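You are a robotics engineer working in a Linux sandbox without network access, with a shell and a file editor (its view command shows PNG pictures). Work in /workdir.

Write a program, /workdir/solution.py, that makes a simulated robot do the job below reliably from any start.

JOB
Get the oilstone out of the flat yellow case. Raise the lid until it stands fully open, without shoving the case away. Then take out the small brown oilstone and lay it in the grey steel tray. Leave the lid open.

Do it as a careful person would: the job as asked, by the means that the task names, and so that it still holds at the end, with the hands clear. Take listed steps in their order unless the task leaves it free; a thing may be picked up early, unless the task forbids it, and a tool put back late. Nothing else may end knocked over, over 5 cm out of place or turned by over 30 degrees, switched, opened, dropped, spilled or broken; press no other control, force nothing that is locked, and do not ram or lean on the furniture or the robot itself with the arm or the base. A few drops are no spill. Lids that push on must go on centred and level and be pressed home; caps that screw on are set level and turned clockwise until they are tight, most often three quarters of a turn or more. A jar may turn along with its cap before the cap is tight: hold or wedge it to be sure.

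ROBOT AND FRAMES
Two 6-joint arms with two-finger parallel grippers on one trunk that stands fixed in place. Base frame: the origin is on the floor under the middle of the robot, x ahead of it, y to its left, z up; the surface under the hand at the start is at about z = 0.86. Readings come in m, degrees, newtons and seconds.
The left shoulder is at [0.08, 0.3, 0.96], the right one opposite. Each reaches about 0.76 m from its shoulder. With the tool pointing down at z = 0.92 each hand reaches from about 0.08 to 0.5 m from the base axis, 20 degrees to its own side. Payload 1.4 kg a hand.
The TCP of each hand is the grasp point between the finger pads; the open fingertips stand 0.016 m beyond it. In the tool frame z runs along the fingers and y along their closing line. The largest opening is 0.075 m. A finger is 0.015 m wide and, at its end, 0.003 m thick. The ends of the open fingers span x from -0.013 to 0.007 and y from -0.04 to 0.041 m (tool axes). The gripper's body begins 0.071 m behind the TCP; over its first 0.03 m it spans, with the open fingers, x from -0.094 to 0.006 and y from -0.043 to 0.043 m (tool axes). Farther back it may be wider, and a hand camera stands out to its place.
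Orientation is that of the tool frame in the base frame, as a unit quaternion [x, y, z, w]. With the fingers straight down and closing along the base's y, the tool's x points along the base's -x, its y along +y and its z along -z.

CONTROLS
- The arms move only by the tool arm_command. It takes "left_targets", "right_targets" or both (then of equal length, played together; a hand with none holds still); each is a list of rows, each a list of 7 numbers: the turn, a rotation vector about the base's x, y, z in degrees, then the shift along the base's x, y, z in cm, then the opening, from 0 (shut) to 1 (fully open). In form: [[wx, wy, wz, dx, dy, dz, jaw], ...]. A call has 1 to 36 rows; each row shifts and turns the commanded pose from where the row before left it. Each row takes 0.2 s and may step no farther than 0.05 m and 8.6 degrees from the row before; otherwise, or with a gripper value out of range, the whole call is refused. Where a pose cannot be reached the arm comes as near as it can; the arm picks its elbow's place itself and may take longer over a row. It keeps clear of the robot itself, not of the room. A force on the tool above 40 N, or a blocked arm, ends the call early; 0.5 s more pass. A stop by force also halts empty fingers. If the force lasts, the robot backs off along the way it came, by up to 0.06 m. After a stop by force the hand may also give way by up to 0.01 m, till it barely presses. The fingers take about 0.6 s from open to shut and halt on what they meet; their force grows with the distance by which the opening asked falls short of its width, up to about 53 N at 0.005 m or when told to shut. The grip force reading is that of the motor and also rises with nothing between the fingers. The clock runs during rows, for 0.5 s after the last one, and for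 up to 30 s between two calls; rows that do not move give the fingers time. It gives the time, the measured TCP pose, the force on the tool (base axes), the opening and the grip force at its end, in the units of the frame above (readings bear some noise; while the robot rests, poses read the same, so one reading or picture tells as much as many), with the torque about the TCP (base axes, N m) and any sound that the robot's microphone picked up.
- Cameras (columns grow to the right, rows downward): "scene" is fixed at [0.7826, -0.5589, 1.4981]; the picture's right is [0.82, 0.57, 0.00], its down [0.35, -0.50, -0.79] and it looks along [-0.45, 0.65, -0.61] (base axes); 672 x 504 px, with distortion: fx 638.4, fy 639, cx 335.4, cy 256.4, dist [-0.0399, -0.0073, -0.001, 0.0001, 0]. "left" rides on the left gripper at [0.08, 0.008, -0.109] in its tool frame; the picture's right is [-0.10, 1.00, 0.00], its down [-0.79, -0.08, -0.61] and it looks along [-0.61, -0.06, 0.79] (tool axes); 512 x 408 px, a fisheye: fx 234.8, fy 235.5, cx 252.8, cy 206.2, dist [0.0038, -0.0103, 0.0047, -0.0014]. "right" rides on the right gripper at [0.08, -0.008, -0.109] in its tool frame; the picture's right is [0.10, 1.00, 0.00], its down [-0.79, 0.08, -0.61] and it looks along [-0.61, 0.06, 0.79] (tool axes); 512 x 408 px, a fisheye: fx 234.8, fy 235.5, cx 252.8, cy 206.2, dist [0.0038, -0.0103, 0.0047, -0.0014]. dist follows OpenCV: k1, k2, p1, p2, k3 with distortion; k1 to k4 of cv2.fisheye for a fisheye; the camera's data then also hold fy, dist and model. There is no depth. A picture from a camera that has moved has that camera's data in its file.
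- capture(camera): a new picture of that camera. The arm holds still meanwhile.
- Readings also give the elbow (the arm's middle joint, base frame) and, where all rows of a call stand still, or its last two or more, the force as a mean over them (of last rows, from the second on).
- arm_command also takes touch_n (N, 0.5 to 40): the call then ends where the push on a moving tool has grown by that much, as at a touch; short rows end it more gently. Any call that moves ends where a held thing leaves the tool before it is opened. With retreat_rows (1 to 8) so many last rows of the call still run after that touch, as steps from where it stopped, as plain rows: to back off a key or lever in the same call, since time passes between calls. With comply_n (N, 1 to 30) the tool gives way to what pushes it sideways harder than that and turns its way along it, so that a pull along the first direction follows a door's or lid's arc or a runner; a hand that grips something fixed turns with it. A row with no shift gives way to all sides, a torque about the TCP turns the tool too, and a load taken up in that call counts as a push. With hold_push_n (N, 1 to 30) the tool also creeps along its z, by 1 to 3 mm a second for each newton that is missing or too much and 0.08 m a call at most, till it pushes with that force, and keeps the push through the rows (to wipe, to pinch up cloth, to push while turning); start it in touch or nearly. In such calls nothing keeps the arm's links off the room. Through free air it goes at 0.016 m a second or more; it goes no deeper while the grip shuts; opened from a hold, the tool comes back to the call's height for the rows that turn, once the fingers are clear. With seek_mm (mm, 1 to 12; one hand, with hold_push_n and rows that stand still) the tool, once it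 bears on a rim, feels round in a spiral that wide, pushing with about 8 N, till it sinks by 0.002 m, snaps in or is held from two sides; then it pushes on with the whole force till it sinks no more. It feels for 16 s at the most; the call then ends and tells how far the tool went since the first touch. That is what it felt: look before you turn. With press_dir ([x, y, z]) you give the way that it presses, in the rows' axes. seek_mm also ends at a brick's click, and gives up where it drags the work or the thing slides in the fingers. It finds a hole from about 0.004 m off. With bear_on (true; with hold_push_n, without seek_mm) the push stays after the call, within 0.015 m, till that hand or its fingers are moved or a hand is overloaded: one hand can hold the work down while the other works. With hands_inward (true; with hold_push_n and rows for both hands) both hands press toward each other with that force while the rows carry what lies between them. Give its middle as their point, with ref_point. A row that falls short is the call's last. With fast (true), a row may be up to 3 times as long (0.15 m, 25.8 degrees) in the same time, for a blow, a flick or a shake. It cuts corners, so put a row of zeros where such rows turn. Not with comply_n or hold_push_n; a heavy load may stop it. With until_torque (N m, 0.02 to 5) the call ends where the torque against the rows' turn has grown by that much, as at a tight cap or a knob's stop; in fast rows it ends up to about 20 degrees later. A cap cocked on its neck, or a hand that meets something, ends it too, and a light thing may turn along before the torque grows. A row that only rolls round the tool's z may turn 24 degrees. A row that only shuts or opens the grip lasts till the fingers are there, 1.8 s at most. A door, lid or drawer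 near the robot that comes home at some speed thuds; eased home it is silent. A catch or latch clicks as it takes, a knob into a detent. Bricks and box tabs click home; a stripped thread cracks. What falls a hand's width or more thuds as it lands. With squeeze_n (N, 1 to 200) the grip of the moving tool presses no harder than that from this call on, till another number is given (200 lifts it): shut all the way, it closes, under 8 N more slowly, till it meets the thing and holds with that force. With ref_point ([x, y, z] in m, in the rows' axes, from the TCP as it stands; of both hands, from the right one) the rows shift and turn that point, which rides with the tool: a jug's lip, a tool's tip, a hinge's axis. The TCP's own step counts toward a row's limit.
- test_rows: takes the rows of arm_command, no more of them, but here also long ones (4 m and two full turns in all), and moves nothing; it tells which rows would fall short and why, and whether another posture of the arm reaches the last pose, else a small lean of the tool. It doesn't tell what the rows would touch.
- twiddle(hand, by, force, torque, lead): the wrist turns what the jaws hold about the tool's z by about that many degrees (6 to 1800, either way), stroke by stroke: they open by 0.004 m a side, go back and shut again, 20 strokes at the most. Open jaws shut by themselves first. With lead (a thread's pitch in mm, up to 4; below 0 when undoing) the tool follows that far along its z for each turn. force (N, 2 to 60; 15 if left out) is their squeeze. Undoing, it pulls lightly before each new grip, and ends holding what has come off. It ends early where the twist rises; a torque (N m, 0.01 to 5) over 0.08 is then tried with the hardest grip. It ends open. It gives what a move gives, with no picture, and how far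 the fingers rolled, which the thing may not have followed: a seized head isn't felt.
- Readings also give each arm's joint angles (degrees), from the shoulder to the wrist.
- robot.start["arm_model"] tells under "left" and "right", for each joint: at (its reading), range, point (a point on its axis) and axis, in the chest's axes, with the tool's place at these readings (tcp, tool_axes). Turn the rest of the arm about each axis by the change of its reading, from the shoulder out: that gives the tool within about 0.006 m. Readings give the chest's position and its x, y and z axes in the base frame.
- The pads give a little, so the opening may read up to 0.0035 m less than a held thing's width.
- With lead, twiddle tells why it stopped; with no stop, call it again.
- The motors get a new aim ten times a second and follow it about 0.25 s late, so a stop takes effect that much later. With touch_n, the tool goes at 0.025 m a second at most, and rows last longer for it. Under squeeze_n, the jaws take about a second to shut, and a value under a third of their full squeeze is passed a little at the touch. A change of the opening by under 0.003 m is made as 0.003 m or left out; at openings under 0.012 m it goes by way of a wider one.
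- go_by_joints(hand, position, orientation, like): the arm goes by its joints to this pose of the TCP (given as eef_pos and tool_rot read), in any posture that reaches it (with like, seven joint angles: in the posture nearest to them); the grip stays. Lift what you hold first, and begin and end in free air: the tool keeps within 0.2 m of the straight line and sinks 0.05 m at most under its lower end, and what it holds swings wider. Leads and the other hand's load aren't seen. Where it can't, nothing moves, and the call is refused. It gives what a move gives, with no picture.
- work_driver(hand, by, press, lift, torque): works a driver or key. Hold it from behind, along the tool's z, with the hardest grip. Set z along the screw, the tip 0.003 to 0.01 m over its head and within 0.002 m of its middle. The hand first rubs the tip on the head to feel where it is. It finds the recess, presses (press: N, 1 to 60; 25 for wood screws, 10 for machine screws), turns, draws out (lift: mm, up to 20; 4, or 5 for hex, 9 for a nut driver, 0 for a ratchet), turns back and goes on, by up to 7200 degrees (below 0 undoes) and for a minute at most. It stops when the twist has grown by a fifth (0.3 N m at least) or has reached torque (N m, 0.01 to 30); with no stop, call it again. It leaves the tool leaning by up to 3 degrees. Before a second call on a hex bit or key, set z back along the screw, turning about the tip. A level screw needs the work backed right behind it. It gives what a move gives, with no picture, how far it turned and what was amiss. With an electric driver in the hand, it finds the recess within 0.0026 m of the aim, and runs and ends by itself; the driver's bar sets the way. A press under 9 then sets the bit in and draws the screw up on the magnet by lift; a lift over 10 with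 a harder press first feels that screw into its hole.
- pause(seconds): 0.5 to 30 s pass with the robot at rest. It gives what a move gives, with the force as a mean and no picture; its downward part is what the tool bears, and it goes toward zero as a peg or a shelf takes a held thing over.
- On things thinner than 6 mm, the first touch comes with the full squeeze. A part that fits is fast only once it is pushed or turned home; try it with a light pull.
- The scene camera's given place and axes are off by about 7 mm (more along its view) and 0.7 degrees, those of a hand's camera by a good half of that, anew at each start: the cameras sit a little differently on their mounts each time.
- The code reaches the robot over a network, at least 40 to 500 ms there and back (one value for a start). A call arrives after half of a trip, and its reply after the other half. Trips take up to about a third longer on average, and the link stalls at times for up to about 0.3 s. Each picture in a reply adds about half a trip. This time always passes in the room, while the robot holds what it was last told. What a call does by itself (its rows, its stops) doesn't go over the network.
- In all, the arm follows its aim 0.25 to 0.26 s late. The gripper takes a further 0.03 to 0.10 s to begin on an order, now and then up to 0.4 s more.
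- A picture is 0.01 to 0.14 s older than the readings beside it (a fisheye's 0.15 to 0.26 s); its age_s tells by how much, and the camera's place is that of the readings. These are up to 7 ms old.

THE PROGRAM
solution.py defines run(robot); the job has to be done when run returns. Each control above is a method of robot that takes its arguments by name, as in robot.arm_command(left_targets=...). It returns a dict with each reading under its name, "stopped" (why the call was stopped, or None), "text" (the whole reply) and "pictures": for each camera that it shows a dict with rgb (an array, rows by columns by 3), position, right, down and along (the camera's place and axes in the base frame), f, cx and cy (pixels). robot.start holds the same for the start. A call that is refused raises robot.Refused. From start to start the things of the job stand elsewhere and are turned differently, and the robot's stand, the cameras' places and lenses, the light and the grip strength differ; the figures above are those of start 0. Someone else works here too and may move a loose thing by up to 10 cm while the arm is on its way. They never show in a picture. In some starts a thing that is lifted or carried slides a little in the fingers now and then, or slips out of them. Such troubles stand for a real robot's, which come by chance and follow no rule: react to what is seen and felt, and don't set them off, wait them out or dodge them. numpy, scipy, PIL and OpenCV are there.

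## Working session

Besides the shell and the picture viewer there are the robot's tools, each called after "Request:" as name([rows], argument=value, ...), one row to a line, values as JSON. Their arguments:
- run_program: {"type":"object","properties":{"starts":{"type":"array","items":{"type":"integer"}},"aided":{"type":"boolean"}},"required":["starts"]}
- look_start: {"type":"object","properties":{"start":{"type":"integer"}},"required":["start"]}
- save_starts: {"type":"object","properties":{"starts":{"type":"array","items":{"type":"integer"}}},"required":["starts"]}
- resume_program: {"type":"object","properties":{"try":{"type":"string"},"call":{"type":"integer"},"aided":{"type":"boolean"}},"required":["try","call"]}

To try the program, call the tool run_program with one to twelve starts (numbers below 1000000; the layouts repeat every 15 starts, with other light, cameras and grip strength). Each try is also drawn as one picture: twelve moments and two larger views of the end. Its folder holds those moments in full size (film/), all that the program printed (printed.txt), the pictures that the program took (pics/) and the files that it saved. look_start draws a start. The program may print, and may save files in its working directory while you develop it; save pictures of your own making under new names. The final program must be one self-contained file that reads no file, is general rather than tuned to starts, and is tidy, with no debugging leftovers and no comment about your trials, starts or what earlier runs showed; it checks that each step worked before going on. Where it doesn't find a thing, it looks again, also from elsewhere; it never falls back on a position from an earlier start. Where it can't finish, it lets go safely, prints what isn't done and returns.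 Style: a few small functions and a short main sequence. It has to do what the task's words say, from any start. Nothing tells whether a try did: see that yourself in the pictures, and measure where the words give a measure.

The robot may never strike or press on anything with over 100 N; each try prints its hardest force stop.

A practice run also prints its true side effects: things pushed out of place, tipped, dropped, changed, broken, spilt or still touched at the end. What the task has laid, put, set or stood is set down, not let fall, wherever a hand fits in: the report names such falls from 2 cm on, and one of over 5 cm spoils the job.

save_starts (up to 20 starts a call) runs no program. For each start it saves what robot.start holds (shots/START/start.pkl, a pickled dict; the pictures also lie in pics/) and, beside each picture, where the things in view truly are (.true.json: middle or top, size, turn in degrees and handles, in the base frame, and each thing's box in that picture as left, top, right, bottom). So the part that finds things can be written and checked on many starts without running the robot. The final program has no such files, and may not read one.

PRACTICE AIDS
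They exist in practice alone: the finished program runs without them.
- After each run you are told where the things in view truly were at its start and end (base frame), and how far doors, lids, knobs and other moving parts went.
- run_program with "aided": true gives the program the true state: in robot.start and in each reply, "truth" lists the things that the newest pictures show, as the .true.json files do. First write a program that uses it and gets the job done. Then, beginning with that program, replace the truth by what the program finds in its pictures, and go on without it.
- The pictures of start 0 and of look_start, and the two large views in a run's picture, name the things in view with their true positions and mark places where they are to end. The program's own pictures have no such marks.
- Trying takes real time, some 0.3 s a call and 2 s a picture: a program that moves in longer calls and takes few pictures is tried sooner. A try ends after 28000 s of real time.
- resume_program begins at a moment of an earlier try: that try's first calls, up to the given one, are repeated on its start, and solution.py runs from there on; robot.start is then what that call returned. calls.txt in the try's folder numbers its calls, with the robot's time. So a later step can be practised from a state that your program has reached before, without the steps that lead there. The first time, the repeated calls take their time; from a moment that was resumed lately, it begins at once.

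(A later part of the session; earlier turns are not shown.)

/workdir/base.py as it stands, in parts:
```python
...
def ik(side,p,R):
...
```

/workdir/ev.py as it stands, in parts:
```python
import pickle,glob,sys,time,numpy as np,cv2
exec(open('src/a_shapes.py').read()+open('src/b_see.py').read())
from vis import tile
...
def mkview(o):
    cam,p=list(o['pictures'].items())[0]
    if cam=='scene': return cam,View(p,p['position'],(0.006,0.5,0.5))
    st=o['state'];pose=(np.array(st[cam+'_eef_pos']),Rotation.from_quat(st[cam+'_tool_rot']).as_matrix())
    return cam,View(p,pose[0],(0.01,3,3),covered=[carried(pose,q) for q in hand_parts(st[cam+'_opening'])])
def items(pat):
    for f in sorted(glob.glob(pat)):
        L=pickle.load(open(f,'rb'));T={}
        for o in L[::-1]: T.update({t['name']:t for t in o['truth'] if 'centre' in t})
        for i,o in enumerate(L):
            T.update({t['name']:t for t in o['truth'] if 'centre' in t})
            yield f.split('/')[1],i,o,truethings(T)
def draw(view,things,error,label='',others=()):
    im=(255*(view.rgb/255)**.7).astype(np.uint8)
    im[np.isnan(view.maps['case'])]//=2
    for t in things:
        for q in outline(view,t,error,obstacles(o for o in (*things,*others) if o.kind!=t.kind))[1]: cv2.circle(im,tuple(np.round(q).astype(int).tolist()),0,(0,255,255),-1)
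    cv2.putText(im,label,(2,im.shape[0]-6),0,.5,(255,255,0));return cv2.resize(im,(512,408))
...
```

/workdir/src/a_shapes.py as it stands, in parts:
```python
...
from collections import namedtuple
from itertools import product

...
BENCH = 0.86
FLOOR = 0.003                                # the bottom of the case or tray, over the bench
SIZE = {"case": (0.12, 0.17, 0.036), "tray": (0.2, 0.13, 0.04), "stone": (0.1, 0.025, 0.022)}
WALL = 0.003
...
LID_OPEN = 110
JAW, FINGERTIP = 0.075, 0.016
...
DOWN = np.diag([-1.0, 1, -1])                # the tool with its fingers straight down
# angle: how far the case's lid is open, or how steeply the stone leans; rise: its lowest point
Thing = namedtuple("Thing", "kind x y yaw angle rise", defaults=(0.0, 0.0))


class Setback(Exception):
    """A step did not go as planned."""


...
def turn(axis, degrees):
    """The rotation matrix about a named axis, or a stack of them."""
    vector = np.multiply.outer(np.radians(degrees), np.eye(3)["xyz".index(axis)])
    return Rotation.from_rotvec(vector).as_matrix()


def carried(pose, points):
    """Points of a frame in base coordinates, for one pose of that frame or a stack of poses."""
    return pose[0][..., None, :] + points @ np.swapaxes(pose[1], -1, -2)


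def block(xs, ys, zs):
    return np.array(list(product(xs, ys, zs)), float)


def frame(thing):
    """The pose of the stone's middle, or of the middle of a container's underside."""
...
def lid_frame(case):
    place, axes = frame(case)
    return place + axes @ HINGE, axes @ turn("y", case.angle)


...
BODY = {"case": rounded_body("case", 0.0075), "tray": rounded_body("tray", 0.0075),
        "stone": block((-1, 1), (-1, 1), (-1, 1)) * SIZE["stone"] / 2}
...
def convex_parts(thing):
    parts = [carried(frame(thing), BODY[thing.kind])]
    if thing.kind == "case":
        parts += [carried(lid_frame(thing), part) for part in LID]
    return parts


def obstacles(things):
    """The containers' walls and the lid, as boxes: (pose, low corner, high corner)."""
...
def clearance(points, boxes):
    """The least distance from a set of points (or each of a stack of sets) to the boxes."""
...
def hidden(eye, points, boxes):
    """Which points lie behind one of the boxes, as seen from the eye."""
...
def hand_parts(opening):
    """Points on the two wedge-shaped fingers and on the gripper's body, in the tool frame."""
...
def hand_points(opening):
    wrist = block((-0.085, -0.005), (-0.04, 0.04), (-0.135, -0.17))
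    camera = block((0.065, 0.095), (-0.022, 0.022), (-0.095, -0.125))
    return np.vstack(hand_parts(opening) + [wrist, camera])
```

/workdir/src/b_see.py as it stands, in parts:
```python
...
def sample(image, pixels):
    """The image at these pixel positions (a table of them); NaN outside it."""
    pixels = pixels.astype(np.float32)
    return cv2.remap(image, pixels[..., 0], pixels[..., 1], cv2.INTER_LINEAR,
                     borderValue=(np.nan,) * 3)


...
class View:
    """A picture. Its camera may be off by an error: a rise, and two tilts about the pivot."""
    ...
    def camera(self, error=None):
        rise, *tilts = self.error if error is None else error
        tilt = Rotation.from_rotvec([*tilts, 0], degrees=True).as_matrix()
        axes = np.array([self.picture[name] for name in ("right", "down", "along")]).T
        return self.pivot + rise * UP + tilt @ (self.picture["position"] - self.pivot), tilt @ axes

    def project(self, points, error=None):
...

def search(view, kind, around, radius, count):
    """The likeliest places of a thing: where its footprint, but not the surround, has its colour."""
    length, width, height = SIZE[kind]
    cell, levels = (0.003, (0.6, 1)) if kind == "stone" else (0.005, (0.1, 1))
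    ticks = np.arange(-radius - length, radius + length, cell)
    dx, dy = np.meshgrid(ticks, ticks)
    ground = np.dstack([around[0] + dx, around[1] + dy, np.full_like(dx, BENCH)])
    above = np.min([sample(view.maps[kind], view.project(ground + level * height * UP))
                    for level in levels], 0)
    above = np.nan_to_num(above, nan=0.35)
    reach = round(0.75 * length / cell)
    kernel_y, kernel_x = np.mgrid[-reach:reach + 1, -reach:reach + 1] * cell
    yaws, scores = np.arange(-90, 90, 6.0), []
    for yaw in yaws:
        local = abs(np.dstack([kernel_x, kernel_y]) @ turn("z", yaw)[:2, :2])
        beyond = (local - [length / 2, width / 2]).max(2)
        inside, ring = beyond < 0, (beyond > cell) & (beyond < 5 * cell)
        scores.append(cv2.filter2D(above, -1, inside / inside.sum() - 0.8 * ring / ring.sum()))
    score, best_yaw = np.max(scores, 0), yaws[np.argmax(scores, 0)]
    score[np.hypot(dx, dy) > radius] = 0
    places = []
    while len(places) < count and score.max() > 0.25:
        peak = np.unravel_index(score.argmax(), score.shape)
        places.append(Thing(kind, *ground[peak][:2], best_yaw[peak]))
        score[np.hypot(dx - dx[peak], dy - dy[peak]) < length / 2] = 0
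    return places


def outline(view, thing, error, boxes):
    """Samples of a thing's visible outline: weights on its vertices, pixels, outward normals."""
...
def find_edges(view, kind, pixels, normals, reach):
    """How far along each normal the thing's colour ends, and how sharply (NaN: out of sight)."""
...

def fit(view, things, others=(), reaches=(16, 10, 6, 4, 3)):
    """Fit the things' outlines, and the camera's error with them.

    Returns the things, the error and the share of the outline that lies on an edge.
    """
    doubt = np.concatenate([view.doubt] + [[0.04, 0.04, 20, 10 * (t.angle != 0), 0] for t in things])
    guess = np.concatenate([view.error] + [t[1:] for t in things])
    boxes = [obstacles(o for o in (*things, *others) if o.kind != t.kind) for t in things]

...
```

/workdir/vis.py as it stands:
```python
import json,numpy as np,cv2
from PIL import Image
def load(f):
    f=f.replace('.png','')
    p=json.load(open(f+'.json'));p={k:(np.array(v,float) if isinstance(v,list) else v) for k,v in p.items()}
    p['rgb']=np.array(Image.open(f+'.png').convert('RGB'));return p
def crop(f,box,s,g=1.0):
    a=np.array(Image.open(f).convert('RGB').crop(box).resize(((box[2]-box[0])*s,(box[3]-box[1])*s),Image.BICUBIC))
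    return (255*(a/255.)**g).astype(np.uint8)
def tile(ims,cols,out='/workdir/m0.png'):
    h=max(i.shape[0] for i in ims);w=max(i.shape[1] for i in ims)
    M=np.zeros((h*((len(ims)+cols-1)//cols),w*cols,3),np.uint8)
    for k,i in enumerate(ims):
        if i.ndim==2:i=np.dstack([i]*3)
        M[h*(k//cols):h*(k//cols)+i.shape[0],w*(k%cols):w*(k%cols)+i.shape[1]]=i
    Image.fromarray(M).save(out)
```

View /workdir/m0.png

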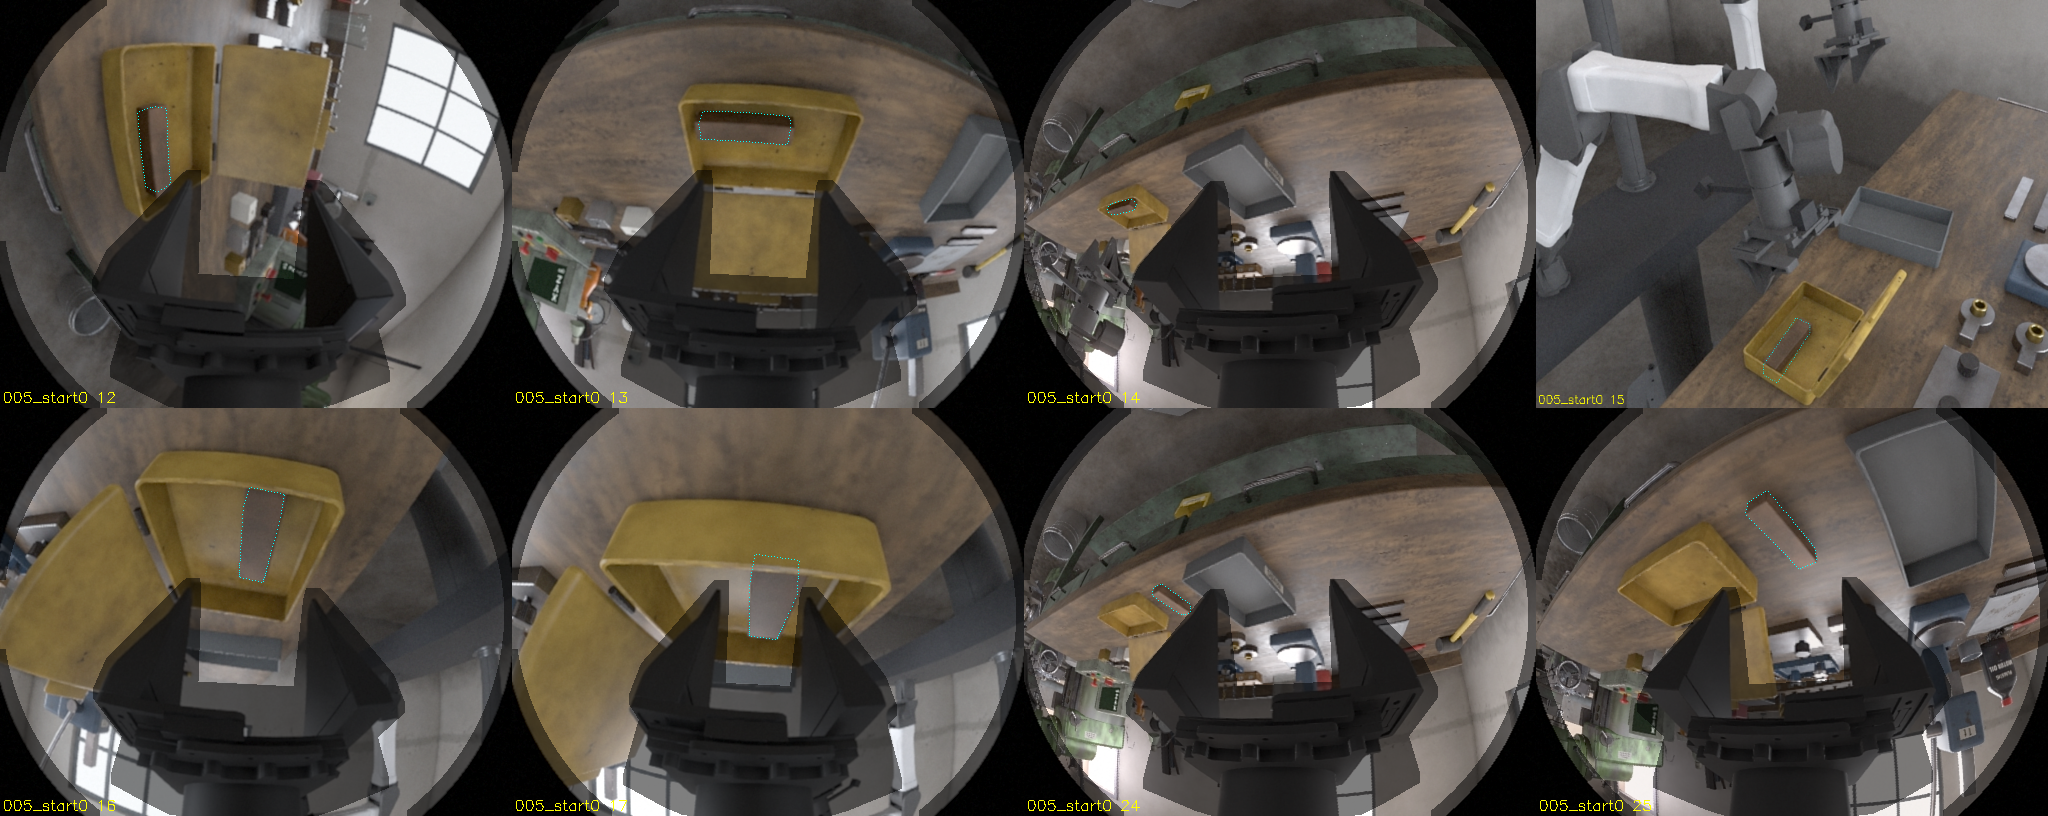

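```bash
cd /workdir && python - <<'E'
from ev import *
ims=[]
for run,i,o,T in items('runs/005_start[78]/log.pkl'):
    if o['tag'] in('held','bench'):
        cam,v=mkview(o);ims.append(draw(v,[],None,f'{run} {i} {cam}'))
tile(ims[1:4]+[ims[5]]+ims[7:10]+[ims[11]],4)
E
```

```text
(no output)
```

View /workdir/m0.png

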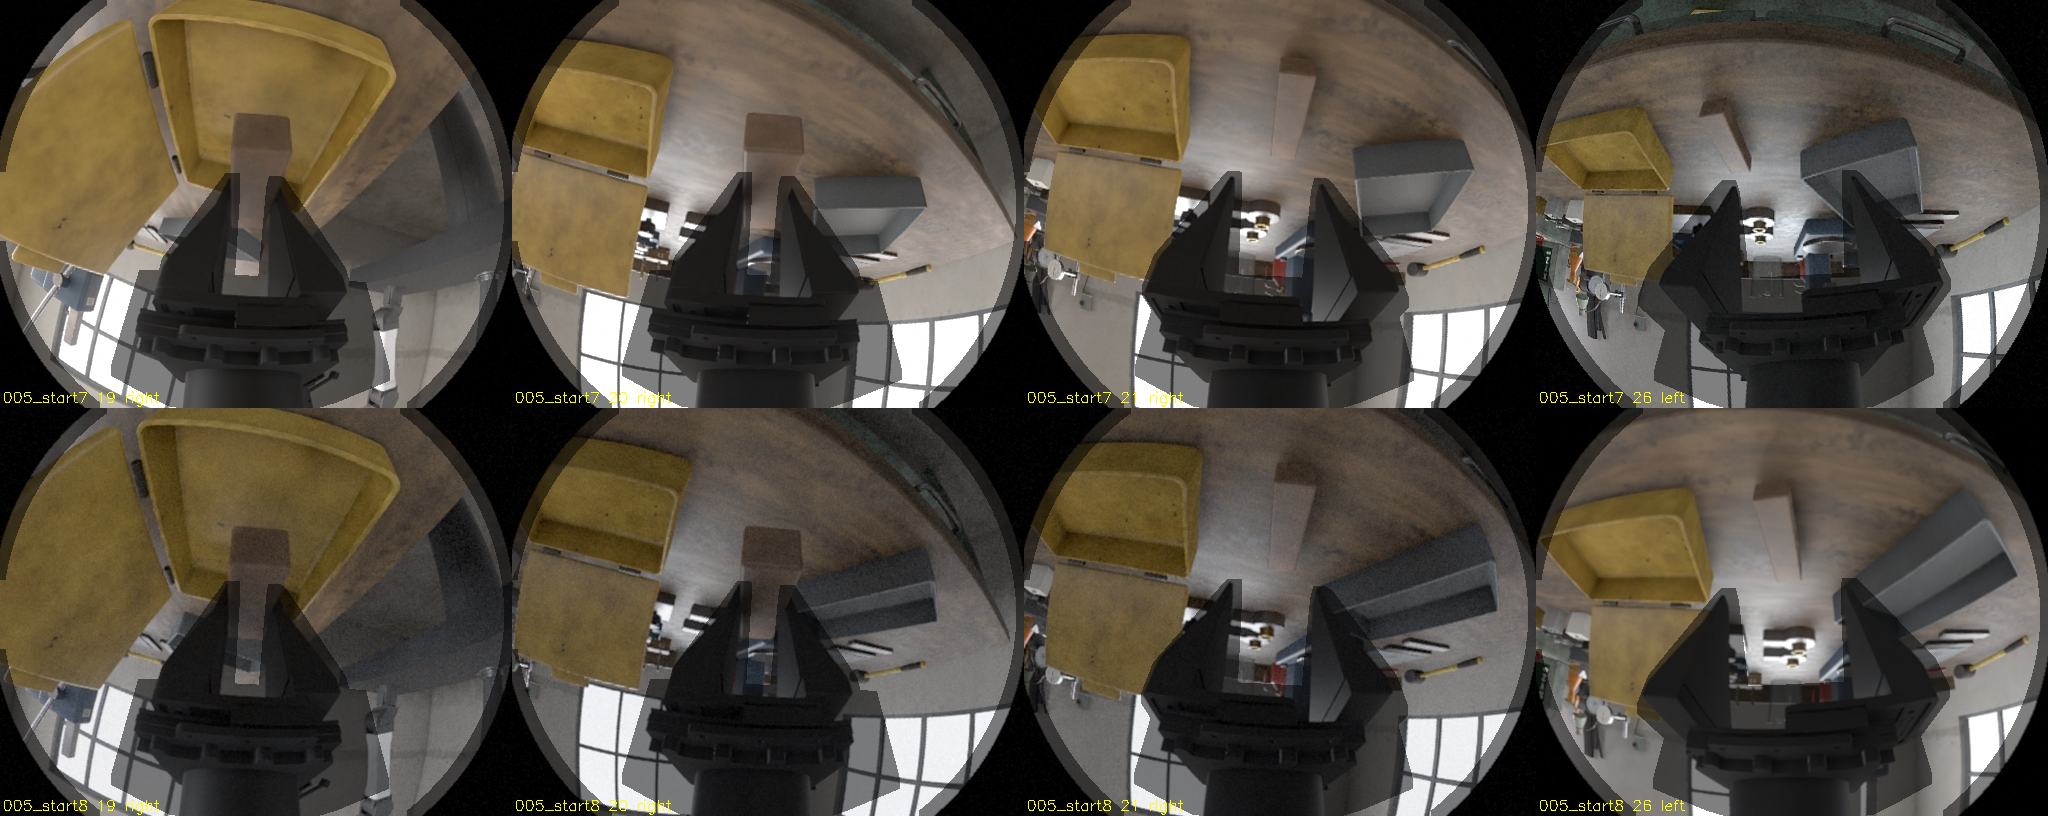

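```bash
cd /workdir && python - <<'E'
import re
s=open('src/b_see.py').read()
s=s.replace('''def search(view, kind, around, radius, count):''','''def search(view, kind, around, radius, boxes):''')
s=s.replace('''    above = np.nan_to_num(above, nan=0.35)
''','''    unseen = hidden(view.camera()[0], ground.reshape(-1, 3) + height * UP, boxes)
    above[np.isnan(above) | unseen.reshape(above.shape)] = 0.35
''')
s=s.replace("while len(places) < count and","while len(places) < 3 and")
s=s.replace('''        rise, *tilts = self.error if error is None else error
        tilt = Rotation.from_rotvec([*tilts, 0], degrees=True).as_matrix()
        axes = np.array([self.picture[name] for name in ("right", "down", "along")]).T
        return self.pivot + rise * UP + tilt @ (self.picture["position"] - self.pivot), tilt @ axes
''','''        place, tilt = corrected((self.pivot, np.eye(3)), self.error if error is None else error)
        axes = np.array([self.picture[name] for name in ("right", "down", "along")]).T
        return place + tilt @ (self.picture["position"] - self.pivot), tilt @ axes
''')
i=s.index('def fit(')
s=s[:i]+'''def fit(view, guess, boxes):
    """Fit a thing's outline to the picture, and the camera's error with it."""
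    start = np.r_[view.error, guess[1:]]
    doubt = np.r_[view.doubt, 0.04, 0.04, 20, 10 * (guess.angle != 0), 0]

    def unpack(change):
        state = start + doubt * change
        return Thing(guess.kind, *state[3:]), state[:3]

    def misses(change):
        thing, error = unpack(change)
        points = weights @ np.vstack(convex_parts(thing))
        return ((view.project(points, error) - pixels) * normals).sum(1) - offsets

    change, unit = np.zeros(len(start)), np.eye(len(start))
    for reach in (16, 10, 6, 4, 3):
        weights, pixels, normals = outline(view, *unpack(change), boxes)
        offsets, sharpness = find_edges(view, guess.kind, pixels, normals, reach)
        miss = misses(change)
        slopes = np.array([(misses(change + 1e-3 * e) - miss) / 1e-3 for e in unit])
        for _ in range(6):
            trusted = slopes * (sharpness > 0.2) / (1 + (4 * miss / reach) ** 2) / reach ** 2 * 4
            step = -np.linalg.solve(trusted @ slopes.T + unit, trusted @ miss + change)
            change, miss = change + step, miss + step @ slopes
    on_edge = (sharpness > 0.2) * np.exp(-(miss / 2) ** 2)
    return Sighting(on_edge.sum() / (np.isfinite(sharpness).sum() + 12), *unpack(change))


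def sightings(view, kind, things, around, radius):
    """Fits of a thing, from where it was and from the likeliest places; the best comes first."""
    boxes = obstacles(thing for thing in things.values() if thing.kind != kind)
    guesses = search(view, kind, around, radius, boxes)
    if kind == "case":
        guesses += [guess._replace(yaw=guess.yaw % 180 - 90) for guess in guesses]
    if kind in things:
        last = things[kind]
        guesses.append(last)
        if kind == "case" and last.angle:
            guesses = [guess._replace(angle=LID_OPEN) for guess in guesses]
            guesses += [last._replace(angle=angle) for angle in (0, 50, 70, 90)]
    return sorted((fit(view, guess, boxes) for guess in guesses), key=lambda seen: -seen.quality)

'''
open('src/b_see.py','w').write(s)
s=open('src/a_shapes.py').read()
s=s.replace('''defaults=(0.0, 0.0))
''','''defaults=(0.0, 0.0))
# quality: the share of the thing's outline that lies on an edge; error: that of the camera
Sighting = namedtuple("Sighting", "quality thing error")
# a way to hold the stone where it rests: how awkward it is, and the hand's pose
Hold = namedtuple("Hold", "cost pose stone")
''')
s=s.replace('''def block(''','''def corrected(pose, error):
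    """A pose, raised by an error's first number and tilted about x and y by the other two."""
    tilt = Rotation.from_rotvec([error[1], error[2], 0], degrees=True).as_matrix()
    return pose[0] + error[0] * UP, tilt @ pose[1]


def shifted(pose, shift):
    return pose[0] + shift, pose[1]


def apart(one, other):
    return np.hypot(one.x - other.x, one.y - other.y)


def block(''')
open('src/a_shapes.py','w').write(s)
E
cat > src/c_move.py <<'E'

# ---------------------------------------------------------------- moving

def tool(heading, pitch, roll=0):
    """The tool's axes, its fingers pitched from straight down toward a heading."""
    return turn("z", heading) @ turn("y", -pitch) @ turn("z", roll) @ DOWN


class Arm:
    """One arm. Poses are true ones, as far as known: readings corrected by the hand's error."""

    def __init__(self, robot, side):
        self.robot, self.side = robot, side
        self.base = np.array([0.06, 0.3 if side == "left" else -0.3, 0.96])
        self.error, self.jaw = np.zeros(3), JAW
        self.load = []                       # the held stone's corners, in the tool frame
        self.read(robot.start)
        self.order = self.reading

    def read(self, reply):
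        self.reading = (np.array(reply[f"{self.side}_eef_pos"]),
                        Rotation.from_quat(reply[f"{self.side}_tool_rot"]).as_matrix())
        self.opening = reply[f"{self.side}_opening"]

    @property
    def pose(self):
        return corrected(self.reading, self.error)

    def view(self):
        picture = self.robot.capture(camera=self.side)["pictures"][self.side]
        covered = [carried(self.reading, part) for part in hand_parts(self.opening) + self.load]
        return View(picture, self.reading[0], (0.01, 3, 3), self.error, covered)

    def bearing(self, place):
        """The distance and heading of a place, or of a stack of places, from the arm's base."""
        x, y = (np.array(place)[..., :2] - self.base[:2]).T
        return np.hypot(x, y), np.degrees(np.arctan2(y, x))

    def wrist_angles(self, place, axes):
        """The tool's inward pitch, sideways lean and roll in the arm's plane through a place."""
        local = turn("z", -self.bearing(place)[1]) @ axes @ DOWN
        return Rotation.from_matrix(local).as_euler("YXZ", degrees=True)

    def slack(self, poses):
        """About how many degrees the tightest joint has left at each pose."""
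        places, axes = corrected(poses, -self.error)
        wrist = places - axes @ [0.044, 0, 0.1663]
        pitch, lean, roll = self.wrist_angles(wrist, axes).T
        out = self.bearing(wrist)[0] - 0.02 + 0.074 * np.sin(np.radians(pitch))
        up = wrist[..., 2] - self.base[2] + 0.074 * np.cos(np.radians(pitch))
        stretch = np.hypot(out, up) / 0.5163
        forearm = np.degrees(np.arctan2(up, out) - 1.025 * np.arccos(np.minimum(stretch, 1)))
        return np.min([11.75 - pitch - forearm, 88 - abs(lean), 118 - abs(roll), 300 * (1 - stretch)], 0)

    def path(self, goal, pace, detour):
        """Poses up to the goal, bowed toward the robot, and pitched outward where reach needs it."""
        start, end = [np.r_[pose[0], self.wrist_angles(*pose)]
                      for pose in (corrected(self.order, self.error), goal)]
        count = int(max(np.linalg.norm((end - start)[:3]) / pace, np.linalg.norm((end - start)[3:]) / 6))
        shares = np.linspace(0, 1, count + 2)[1:, None]
        places, angles = np.hsplit(start + shares * (end - start), 2)
        places[:, :1] -= detour * np.sin(np.pi * shares)
        for _ in range(25):
            local = Rotation.from_euler("YXZ", angles, degrees=True).as_matrix()
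            axes = turn("z", self.bearing(places)[1]) @ local @ DOWN
            angles[self.slack((places, axes)) < 1.5, 0] -= 1
        return places, axes

    def move(self, goal, pace=0.025, boxes=()):
        """Go to a pose, a pace a row, by the straightest path that keeps clear of the boxes."""
        points = np.vstack([hand_points(self.opening), *self.load])
        paths = [self.path(goal, pace, detour) for detour in (0, 0.03, 0.06, 0.1) if boxes or not detour]
        path = max(paths, key=lambda poses: min(clearance(carried(poses, points), boxes).min(), 0.025))
        rows = []
        for place, axes in zip(*corrected(path, -self.error)):
            swing = Rotation.from_matrix(axes @ self.order[1].T).as_rotvec(degrees=True)
            shift = 100 * (place - self.order[0])
            parts = int(max(np.linalg.norm(swing) / 8, np.linalg.norm(shift) / 4)) + 1
            rows += [np.r_[swing, shift] / parts] * parts
            self.order = place, axes
        for first in range(0, len(rows), 36):
            self.send(rows[first:first + 36])

    def send(self, rows):
        targets = [[*map(float, row), float(self.jaw / JAW)] for row in rows]
        reply = self.robot.arm_command(**{f"{self.side}_targets": targets})
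        self.read(reply)
        if reply["stopped"] or "out of reach" in reply["text"]:
            self.order = self.reading
            raise Setback(f"the {self.side} arm fell short: {reply['stopped'] or 'out of reach'}")
        if self.load and not 0.015 < self.opening < 0.035:
            self.load = []
            raise Setback("the stone is not between the fingers")

    def nudge(self, shift, pace=0.006):
        self.move(shifted(corrected(self.order, self.error), shift), pace)

    def settle(self, goal):
        """Creep to a pose, making up for the joints' lag without pressing; returns the miss."""
        for gain in (1, 0.8, 0.8, 0.8):
            lead = corrected(self.order, self.error)[0] + gain * (goal[0] - self.pose[0]) - goal[0]
            self.move(shifted(goal, np.clip(lead, -0.014, 0.014)), pace=0.006)
            miss = np.linalg.norm(goal[0] - self.pose[0])
            if miss < 0.0015 or self.lag() > 0.022:
                break
        return miss

    def lag(self):
        return np.linalg.norm(self.order[0] - self.reading[0])

    def grip(self, opening):
        self.jaw = opening
        self.send([np.zeros(6)] * 2)

    def watch(self, place, height, boxes):
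        """Hold the hand where its camera overlooks a place on the bench."""
        distance, heading = self.bearing(place)
        out = np.clip(distance - 0.05, 0.25, 0.52)
        hand = self.base + turn("z", heading) @ [out, 0, BENCH + height - self.base[2]]
        self.move((hand, tool(heading, 25)), boxes=boxes)

    def rise(self):
        """Lift the hand straight up until it is clear of the containers' rims."""
        short = BENCH + 0.1 - corrected(self.order, self.error)[0][2]
        if short > 0.01:
            self.nudge(short * UP, pace=0.012)

E
cat > src/d_find.py <<'E'

# ---------------------------------------------------------------- finding

class Shop:
    """The robot and what it has seen."""

    def __init__(self, robot):
        self.robot, self.things, self.overviews = robot, {}, []
        self.arms = [Arm(robot, "left"), Arm(robot, "right")]

    @property
    def boxes(self):
        return obstacles(self.things.values())

    def nearest_arm(self, thing):
        return min(self.arms, key=lambda arm: arm.bearing(thing[1:3])[0])

    def park(self, but=None, inward=15):
        """Draw the hands back and up, where they overlook the bench."""
        for arm in self.arms:
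            rest = arm.base + [0.24, 0, 0.12], tool(-inward * np.sign(arm.base[1]), 35)
            if arm is not but and gap(rest, arm.pose) > 0.03:
                arm.rise()
                arm.move(rest, boxes=self.boxes)

    def look(self, arm, kind):
        """Update a thing from a hand's picture; containers near the stone steady its fit."""
        view, wanted = arm.view(), self.things[kind]
        near = [thing for thing in self.things.values()
                if thing is wanted or kind == "stone" and apart(thing, wanted) < 0.25]
        for thing in sorted(near, key=lambda thing: (thing is wanted, apart(thing, wanted))):
            seen = sightings(view, thing.kind, self.things, thing[1:3], 0.14)[0]
            if seen.quality > SURE[thing.kind]:
                self.things[thing.kind] = seen.thing
                arm.error = view.error = seen.error
                view.doubt = view.doubt / 3
        return self.things[kind] is not wanted

    def inspect(self, kind):
        """Look at a thing from close by; returns whether it is there."""
        arm = self.nearest_arm(self.things[kind])
        self.park(but=arm)
        arm.rise()
        arm.watch(self.things[kind][1:3], 0.14, self.boxes)
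        return self.look(arm, kind)

    def likely_places(self, kind):
        """Where all the cameras together suggest that a thing lies within reach, best first."""
        scene = self.robot.capture(camera="scene")["pictures"]["scene"]
        views = [View(scene, scene["position"], (0.006, 0.5, 0.5))] + [arm.view() for arm in self.arms]
        self.overviews += views
        found = [seen for view in views for seen in sightings(view, kind, self.things, (0.4, 0), 0.45)
                 if seen.quality > 0.3 and self.nearest_arm(seen.thing).bearing(seen.thing[1:3])[0] < 0.7]
        while found:
            best = max(found, key=lambda seen: seen.quality ** 3 + sum(
                other.quality ** 3 for other in found if apart(seen.thing, other.thing) < 0.06))
            found = [seen for seen in found if apart(seen.thing, best.thing) >= 0.06]
            yield best.thing

    def find(self, kind):
        """Find a thing: where it last was, or else anywhere on the bench."""
        if kind in self.things and self.inspect(kind):
            return self.things[kind]
        for inward in (15, 45, -15):
            self.park(inward=inward)
            for place in islice(self.likely_places(kind), 3):
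                self.things[kind] = place
                if self.inspect(kind):
                    return self.things[kind]
        raise Setback(f"the {kind} was not found")

    def close_in(self, arm, kind, goal, offset):
        """Hover off a goal that goes with a thing, until a new look leaves the goal in place."""
        aim = goal()
        for _ in range(5):
            arm.move(shifted(aim, offset), boxes=self.boxes)
            if not self.look(arm, kind):
                raise Setback(f"the {kind} is not where it was")
            before, aim = aim, goal()
            if gap(before, aim) < 0.02:
                return aim
        raise Setback(f"the {kind} does not stay in place")


def gap(pose, other):
    """How far two poses are apart; a turn counts by the way it makes at a finger's length."""
    return np.linalg.norm(pose[0] - other[0], axis=-1) + 0.05 * np.linalg.norm(pose[1] - other[1], axis=(-1, -2))

E
cat > src/e_plan.py <<'E'

# ---------------------------------------------------------------- planning

def grip_pose(pitch, lean=0.0, flip=0.0):
    """The hand's pose in the stone's frame, its pads on the long sides near the middle."""
    around = turn("z", flip)
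    return around @ [-0.008, 0, 0.007], around @ turn("x", lean) @ tool(0, pitch)


def holds(shop, arm, stones, pitch):
    """For each place of the stone, the least awkward way to hold it there at this pitch."""
    lean, flip = np.array(list(product((0, -4, 4, -8, 8, -12, 12, -18, 18), (0, 180)))).T
    place, axes = grip_pose(pitch, lean, flip)
    frames = [frame(stone) for stone in stones]
    poses = np.vstack([carried(f, place) for f in frames]), np.vstack([f[1] @ axes for f in frames])
    slack = arm.slack(poses)
    points = carried([part[slack > 0] for part in poses], hand_points(GRASP_OPENING))
    room = np.zeros(len(slack))
    room[slack > 0] = np.minimum(clearance(points, shop.boxes), points[:, -8:, 2].min(1) - BENCH)
    cost = ((4 / np.maximum(slack, 0.01)) ** 2 + (0.008 / (room + 1e-4)) ** 2
            + np.tile(lean / 9, len(stones)) ** 2 + gap(poses, arm.pose))
    best = cost.reshape(len(stones), -1).argmin(1) + len(lean) * np.arange(len(stones))
    return [Hold(cost[i], (poses[0][i], poses[1][i]), stone) for i, stone in zip(best, stones)]


def rests_in_tray(tray):
    """Places for the stone in the tray, each with the cost of being near its walls."""
    middles = carried(frame(tray), block((0, -0.02, 0.02), (0, -0.015, 0.015), [0]))
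    stones = [Thing("stone", x, y, tray.yaw + yaw, 0, FLOOR)
              for x, y, _ in middles for yaw in range(0, 180, 15)]
    return {stone: (0.012 / margin(stone, tray)) ** 2 for stone in stones if margin(stone, tray) > 0.009}


def rests_on_bench(shop):
    """Places for the stone between the case and the tray, each with the cost of not being bare."""
    case, tray = shop.things["case"], shop.things["tray"]
    surround = block(np.linspace(-0.06, 0.06, 7), np.linspace(-0.04, 0.04, 5), [-0.011])
    rests = {}
    for dx, y, yaw in product((-0.04, -0.02, 0), np.linspace(case.y, tray.y, 17), range(0, 180, 15)):
        stone = Thing("stone", case.x + dx, y, yaw)
        ground = carried(frame(stone), surround)
        room = clearance(ground, shop.boxes)
        if room > 0.012 and max(margin(stone, case), margin(stone, tray)) < 0:
            wood = [sample(view.maps["wood"], view.project(ground[None])) for view in shop.overviews]
            rests[stone] = (0.012 / room) ** 2 + 5 * (1 - np.nan_to_num(wood).max(0).mean())
    return rests


def margin(stone, container):
    """How far the stone is inside a container's walls; below zero, it is not wholly inside."""
    place, axes = frame(container)
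    corners = (convex_parts(stone)[0] - place) @ axes
    return (np.divide(SIZE[container.kind], 2) - WALL - abs(corners))[:, :2].min()


def cheapest(shop, arm, rests, pitch):
    if not rests:
        return Hold(np.inf, None, None)
    options = [hold._replace(cost=hold.cost + rests[hold.stone])
               for hold in holds(shop, arm, list(rests), pitch)]
    return min(options, key=lambda hold: hold.cost)


def destinations(shop):
    """Where the stone may be set down; a place on the bench costs the way on to the tray too."""
    in_tray, on_bench = rests_in_tray(shop.things["tray"]), rests_on_bench(shop)
    if not on_bench:
        return in_tray
    onward = np.min([np.array([hold.cost for hold in holds(shop, arm, list(on_bench), pitch)])
                     + cheapest(shop, arm, in_tray, pitch).cost
                     for arm, pitch in product(shop.arms, PITCHES)], 0)
    return in_tray | {stone: on_bench[stone] + cost + 1 for stone, cost in zip(on_bench, onward)}


def choose_grip(shop):
    """The arm and the pitch of its hand that suit both taking the stone and setting it down."""
    rests = destinations(shop)
    costs = {(arm, pitch): holds(shop, arm, [shop.things["stone"]], pitch)[0].cost
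             + cheapest(shop, arm, rests, pitch).cost for arm, pitch in product(shop.arms, PITCHES)}
    if min(costs.values()) > TOO_AWKWARD:
        raise Setback("no hand can take the stone toward the tray")
    return min(costs, key=costs.get)

E
cat > src/f_job.py <<'E'

# ---------------------------------------------------------------- the job

def lid_arc(case, angle):
    """Where the lifting fingertip goes: under the lip at first, later under the lid itself."""
    radius = np.interp(angle, (35, 65), (0.1255, 0.11))
    return carried(lid_frame(case._replace(angle=angle)), np.array([-radius, 0, 0]))[0]


def raise_lid(shop):
    """Slide the lower finger's pad under the lip and carry the lid over on it."""
    case = shop.things["case"]
    arm = shop.nearest_arm(case)
    roll = 90 if arm.bearing(case[1:3])[1] > case.yaw else -90
    fingertip = np.array([0, np.sign(roll) * JAW / 2, FINGERTIP])

    def under_lip():
        axes = tool(shop.things["case"].yaw, 62, roll)
        return lid_arc(shop.things["case"], shop.things["case"].angle - 6) - axes @ fingertip, axes

    arm.jaw, back = JAW, turn("z", case.yaw) @ [-0.03, 0, 0]
    shop.close_in(arm, "case", under_lip, back + 0.07 * UP)
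    if arm.settle(shop.close_in(arm, "case", under_lip, back)) < 0.008:
        case = shop.things["case"]
        for _ in range(30):
            tip = carried(arm.pose, fingertip)[0]
            x, _, z = (tip - lid_frame(case)[0]) @ turn("z", case.yaw)
            angle = np.degrees(np.arctan2(z, -x))
            if angle > LID_OPEN - 4 or arm.lag() > 0.06:
                break
            arm.nudge(lid_arc(case, min(angle + (5 if angle < 20 else 10), LID_OPEN - 1)) - tip)
        shop.things["case"] = case._replace(angle=angle)
    arm.nudge(back)


def open_case(shop):
    """Take one step toward an open lid; returns whether it stands fully open."""
    if shop.find("case").angle > LID_OPEN - 5:
        return True
    raise_lid(shop)
    return False


def pick_up(shop, arm, pitch):
    def grasp():
        hold = holds(shop, arm, [shop.things["stone"]], pitch)[0]
        if hold.cost > TOO_AWKWARD:
            raise Setback("the fingers cannot get round the stone")
        return hold.pose

    arm.jaw = GRASP_OPENING
    pose = shop.close_in(arm, "stone", grasp, 0.07 * UP)
    arm.settle(shifted(pose, 0.04 * UP))
    if arm.settle(pose) > 0.008:
        raise Setback("the fingers met something on their way down to the stone")
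    place, axes = grip_pose(pitch)
    arm.load = [(BODY["stone"] - place) @ axes]
    arm.grip(0)
    arm.rise()


def set_down(shop, arm, pitch):
    def rest():
        hold = cheapest(shop, arm, destinations(shop), pitch)
        if hold.cost > TOO_AWKWARD:
            raise Setback("there is nowhere to set the stone down")
        shop.things["stone"] = hold.stone
        return hold.pose

    pose = shop.close_in(arm, "tray", rest, 0.075 * UP)
    if arm.settle(shifted(pose, 0.008 * UP)) > 0.012:
        raise Setback("the stone met something on its way down")
    let_go(arm)


def let_go(arm):
    """Press the stone lightly on what is just under it, open the fingers and lift the hand."""
    arm.nudge(-0.013 * UP, pace=0.003)
    arm.load = []
    arm.grip(GRASP_OPENING)
    arm.rise()


def move_stone(shop):
    """Take the stone one stage toward the tray; returns whether it lies in the tray."""
    shop.things.setdefault("stone", Thing("stone", *shop.things["case"][1:4]))
    stone = shop.find("stone")
    if margin(stone, shop.things["tray"]) > -0.003:
        return True
    arm, pitch = choose_grip(shop)
    shop.park(but=arm)
    pick_up(shop, arm, pitch)
    set_down(shop, arm, pitch)
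    return False


def persist(step, shop, rounds):
    """Repeat a step until it finds its work done."""
    for _ in range(rounds):
        try:
            if step(shop):
                return
        except Setback as setback:
            print(f"Trying again: {setback}.")
    raise Setback(f"{step.__name__} did not succeed")


def run(robot):
    shop = Shop(robot)
    try:
        shop.find("tray")
        persist(open_case, shop, 5)
        persist(move_stone, shop, 8)
        persist(open_case, shop, 3)
        print("Done: the lid stands open and the oilstone lies in the tray.")
    except Setback as setback:
        print(f"Not done: {setback}.")
    shop.park()
E
python - <<'E'
s=open('/workdir/src/a_shapes.py').read()
s=s.replace("from itertools import product","from itertools import islice, product")
s=s.replace('''UP = np''','''GRASP_OPENING = 0.048
PITCHES = (0, 12, 22, 30, 36)                # of the hand, about the line between its pads
TOO_AWKWARD = 60                             # the cost beyond which a hold is not tried
SURE = {"case": 0.45, "tray": 0.45, "stone": 0.4}           # the quality that a sighting needs
UP = np''',1)
open('/workdir/src/a_shapes.py','w').write(s)
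E
cat > src/z_dev.py <<'E'


# ======== development logging (not part of the final program)
import pickle, time, traceback
_LOG, _TXT, _T, _ST = [], [], {}, {}
_NAME = {'case': 'yellow electrode case', 'tray': 'arbor tray', 'stone': 'oilstone'}
def _true():
    o = {}
    for k, n in _NAME.items():
        if n in _T:
            t = _T[n]
            o[k] = (k, *t['centre'][:2], t['yaw'] + (90 if k == 'case' else 0), _T.get('electrode case lid', {}).get('now', 0) if k == 'case' else t['tilt'], t['foot_top_z'][0] - .86)
    return o
def _f(t): return '%s(%.3f %.3f %.0f a%.0f r%.3f)' % tuple(t)
def _say(*a): _TXT.append('[%d] ' % _ST.get('n', 0) + ' '.join(map(str, a)))
class _Robot:
    def __init__(s, r): s.r = r; s.start = r.start; s.Refused = r.Refused; s.note(r.start); _ST['n'] = 0
    def note(s, o):
        _ST['n'] = _ST.get('n', 0) + 1
        _T.update({t['name']: t for t in o.get('truth', []) if 'centre' in t}); return o
    def capture(s, **k): return s.note(s.r.capture(**k))
    def arm_command(s, **k):
        o = s.note(s.r.arm_command(**k))
        e = {k: v for k, v in o.items() if k not in s.start and 'allow' not in k and 'mean' not in k}
        if e or o['stopped']: _say('   EXTRA', e, o['stopped'])
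        return o
    def __getattr__(s, n): return getattr(s.r, n)
_sightings = sightings
def sightings(view, kind, things, around, radius):
    r = _sightings(view, kind, things, around, radius)
    tr = _true()
    _LOG.append(dict(picture=view.picture, pivot=view.pivot, doubt=view.doubt.copy(), error=view.error.copy(), covered=view._covered, kind=kind, things={k: tuple(t) for k, t in things.items()}, around=tuple(around), radius=radius, true=tr, call=_ST['n'], result=[(s.quality, tuple(s.thing), s.error) for s in r]))
    _say('see#%d' % (len(_LOG) - 1), 'wide' if radius > .3 else '', _f(r[0].thing) if r else None, 'true', _f(tr[kind]) if kind in tr else None, 'err', np.round(r[0].error * [1000, 1, 1], 1) if r else '', [round(float(s.quality), 2) for s in r[:5]])
    return r
_vinit = View.__init__
def _vi(self, picture, pivot, doubt, error=(0, 0, 0), covered=()):
    _vinit(self, picture, pivot, doubt, error, covered); self._covered = covered
View.__init__ = _vi
_send = Arm.send
def _s(self, rows):
    try: _send(self, rows)
    finally:
        tr = _true()
        _say('  ', self.side[0], len(rows), 'pose', np.round(self.pose[0] - [0, 0, .86], 3), np.round(self.wrist_angles(*self.pose)), 'lag', np.round(1000 * (self.reading[0] - self.order[0])), 'slack %.1f open %.4f' % (self.slack(corrected(self.order, self.error)), self.opening), *[_f(tr[k]) for k in ('case', 'stone') if k in tr])
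Arm.send = _s
def _wrap(name):
    f = globals()[name]
    def g(*a, **k):
        _say('>>', name, *[x.side if isinstance(x, Arm) else x for x in a if isinstance(x, (Arm, int, float, str))]); t = time.time()
        try: return f(*a, **k)
        except Setback as e: _say('!! Setback', name, e); raise
    g.__name__ = name
    globals()[name] = g
for _n in ('raise_lid', 'pick_up', 'set_down', 'let_go', 'choose_grip', 'drag_clear'):
    if _n in globals(): _wrap(_n)
_run = run
def run(robot):
    np.set_printoptions(suppress=True, linewidth=200)
    try: _run(_Robot(robot))
    except Exception: print(traceback.format_exc()[-900:])
    finally:
        open('log.txt', 'w').write('\n'.join(_TXT) + '\n'); pickle.dump(_LOG, open('log.pkl', 'wb'))
E
cat > build.sh <<'E'
#!/bin/bash
cd /workdir; cat src/[a-f]_*.py > final.py
if [ "$1" = dev ]; then cat final.py src/z_dev.py $2 > solution.py; else cp final.py solution.py; fi
python -c "import ast;ast.parse(open('solution.py').read())"; wc -l final.py
E
chmod +x build.sh; ./build.sh dev
cat > plantest.py <<'E'
import time,sys
from final import *
LAY={0:((.52,-.15),(.526,.172,-171)),1:((.52,-.15),(.546,.112,136)),2:((.52,-.15),(.498,.182,159)),3:((.47,-.2),(.536,.03,111)),4:((.52,-.15),(.481,.214,-18)),5:((.47,-.15),(.513,.06,-16)),6:((.52,-.25),(.494,0,96)),7:((.57,-.2),(.63,.16,-144)),8:((.52,-.15),(.539,.17,159)),9:((.47,-.25),(.53,.076,122)),10:((.52,-.2),(.574,.124,54)),11:((.52,-.25),(.521,.162,-107)),12:((.52,-.2),(.531,.03,69)),13:((.47,-.15),(.512,.113,-93)),14:((.52,-.25),(.523,.118,-8))}
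class R: start={f'{s}_{k}':v for s,y in(('left',.3),('right',-.3)) for k,v in (('eef_pos',[.4,y,1.]),('tool_rot',[0,1,0,0]),('opening',.075))}
class V:
    maps={'wood':np.ones((9,9),np.float32)}
    def project(s,p): return p[...,:2]*0+4
def mk(k,d=(0,0)):
    c,t=LAY[k];shop=Shop(R);shop.overviews=[V()]
    shop.things=dict(case=Thing('case',*c,0,110),tray=Thing('tray',*t),stone=Thing('stone',c[0]+d[0],c[1]+d[1],90,0,.003));return shop
if __name__=='__main__':
  for k in LAY:
    shop=mk(k,[float(a) for a in sys.argv[1:3]] or (0,0));t=time.time()
    try: arm,p=choose_grip(shop)
    except Setback as e: print(k,e);continue
    t=time.time()-t
    h=holds(shop,arm,[shop.things['stone']],p)[0];d=cheapest(shop,arm,destinations(shop),p)
    print(k,arm.side,p,'pick %.1f slack %.1f lean %.0f'%(h.cost,arm.slack(h.pose),np.degrees(np.arcsin(h.pose[1][2,1]))),'place %.1f slack %.1f lean %.0f'%(d.cost,arm.slack(d.pose),np.degrees(np.arcsin(d.pose[1][2,1]))),np.round(d.stone[1:4],3),'margin %.3f'%margin(d.stone,shop.things['tray']),'room %.3f'%clearance(carried(d.pose,hand_points(.048)),shop.boxes),'%.1fs'%t)
E
python plantest.py
```

```text
769 final.py
0 right 30 pick 0.5 slack 23.7 lean 0 place 2.4 slack 34.4 lean 0 [0.48  0.011 0.   ] margin -0.110 room 0.041 1.0s
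1 right 36 pick 0.5 slack 25.9 lean 0 place 6.3 slack 2.7 lean -12 [5.32e-01 1.26e-01 2.41e+02] margin 0.010 room 0.011 0.4s
2 right 30 pick 0.5 slack 23.7 lean 0 place 2.3 slack 32.5 lean 0 [0.48  0.016 0.   ] margin -0.129 room 0.046 0.9s
3 right 36 pick 0.4 slack 29.9 lean 0 place 1.4 slack 16.6 lean 0 [5.29e-01 4.90e-02 2.46e+02] margin 0.018 room 0.012 0.3s
4 right 30 pick 0.5 slack 23.7 lean 0 place 2.2 slack 26.4 lean 0 [0.48  0.032 0.   ] margin -0.139 room 0.060 1.3s
5 right 36 pick 0.5 slack 34.9 lean 0 place 0.9 slack 12.6 lean 0 [ 0.513  0.06  -1.   ] margin 0.037 room 0.016 0.3s
6 right 36 pick 0.5 slack 15.9 lean 0 place 0.7 slack 19.1 lean 0 [ 0.494  0.    96.   ] margin 0.047 room 0.024 0.4s
7 right 36 pick 0.8 slack 11.8 lean -4 place 2.8 slack 25.0 lean 0 [ 5.30e-01 -2.00e-02  1.65e+02] margin -0.131 room 0.056 0.5s
8 right 36 pick 0.5 slack 25.9 lean 0 place 2.4 slack 24.9 lean 0 [4.80e-01 3.00e-02 1.65e+02] margin -0.108 room 0.050 0.8s
9 right 36 pick 0.4 slack 24.1 lean 0 place 1.6 slack 16.7 lean 0 [5.41e-01 5.90e-02 2.12e+02] margin 0.012 room 0.025 1.1s
10 right 22 pick 0.5 slack 19.5 lean 0 place 2.9 slack 29.8 lean 0 [ 4.80e-01 -3.80e-02  1.65e+02] margin -0.119 room 0.042 0.5s
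11 right 22 pick 0.4 slack 17.4 lean 0 place 2.4 slack 31.7 lean 0 [ 4.80e-01 -4.40e-02  1.65e+02] margin -0.126 room 0.070 1.5s
12 right 30 pick 0.5 slack 20.9 lean 0 place 0.8 slack 12.9 lean 0 [5.31e-01 3.00e-02 2.34e+02] margin 0.037 room 0.019 0.3s
13 right 36 pick 0.5 slack 34.9 lean 0 place 1.2 slack 15.2 lean 0 [ 0.511  0.093 57.   ] margin 0.026 room 0.013 0.4s
14 right 36 pick 0.5 slack 15.9 lean 0 place 1.5 slack 10.2 lean 0 [ 0.503  0.121 37.   ] margin 0.018 room 0.012 1.3s
```

```bash
cd /workdir && python - <<'E'
from plantest import *
import base
shop=mk(0);a=shop.arms[1]
for p,R in (([.52,-.15,.881],tool(90,30)),([.57,-.2,.881],tool(90,30)),([.52,-.25,.881],tool(90,30)),([.48,0,.881],tool(0,30)),([.52,-.15,.881],tool(90,0)),([.52,.1,.881],tool(40,36))):
    print(a.slack((np.array(p),R)),base.ik('right',p,R))
h=holds(shop,a,[shop.things['stone']],30)[0];print(h,base.ik('right',*h.pose))
E
wc -l src/*
```

```text
24.038035027871615 (np.float64(0.47058173658540875), array([ 12.85277656,  46.35493805,  62.35021934,  63.97642865,
        29.17458691, -75.24023483]))
1.2207206325862696 (np.float64(0.514199139791319), array([  6.15018399,  66.71325006,  24.09366294,  85.65360087,
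        29.80979115, -82.90742925]))
17.558137876389655 (np.float64(0.4681299995995993), array([  0.61716599,  45.5323305 ,  63.65682371,  70.45453633,
        29.99808097, -89.28736729]))
34.62705394868772 (np.float64(0.4567068401543084), array([ 38.66315362,  43.10609584,  69.36662278,  43.26077456,
       -18.20213517,  34.71821436]))
5.095684978051273 (np.float64(0.505652324610086), array([ 22.8670563 ,  60.00643059,  37.06880449,  82.92476492,
         0.        , -67.1329437 ]))
7.056130934539873 (np.float64(0.5041563986616567), array([41.12364283, 61.55902872, 38.65913076, 43.78708008, -0.66043297,
        0.90908641]))
Hold(cost=np.float64(0.4801099534135983), pose=(array([ 0.52 , -0.158,  0.881]), array([[-1.92296269e-16, -1.00000000e+00,  1.11022302e-16],
       [-8.66025404e-01,  2.22044605e-16,  5.00000000e-01],
       [-5.00000000e-01,  0.00000000e+00, -8.66025404e-01]])), stone=Thing(kind='stone', x=0.52, y=-0.15, yaw=90, angle=0, rise=0.003)) (np.float64(0.469634566905051), array([ 11.90213636,  46.05479109,  62.85885817,  64.29593625,
        29.29134073, -76.3213744 ]))
  161 src/a_shapes.py
  192 src/b_see.py
  127 src/c_move.py
   88 src/d_find.py
   83 src/e_plan.py
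  118 src/f_job.py
   62 src/z_dev.py
  831 total
```

```bash
cd /workdir && sed -i 's|(0.012 / margin(stone, tray)) \*\* 2|(0.02 / margin(stone, tray)) ** 2|; s|rests\[stone\] = (0.012 / room) \*\* 2 + 5|rests[stone] = (0.012 / room) ** 2 - 8 * dx + 5|; s|cost = ((4 / np.maximum|cost = ((6 / np.maximum|' src/e_plan.py && ./build.sh dev
```

```text
769 final.py
```

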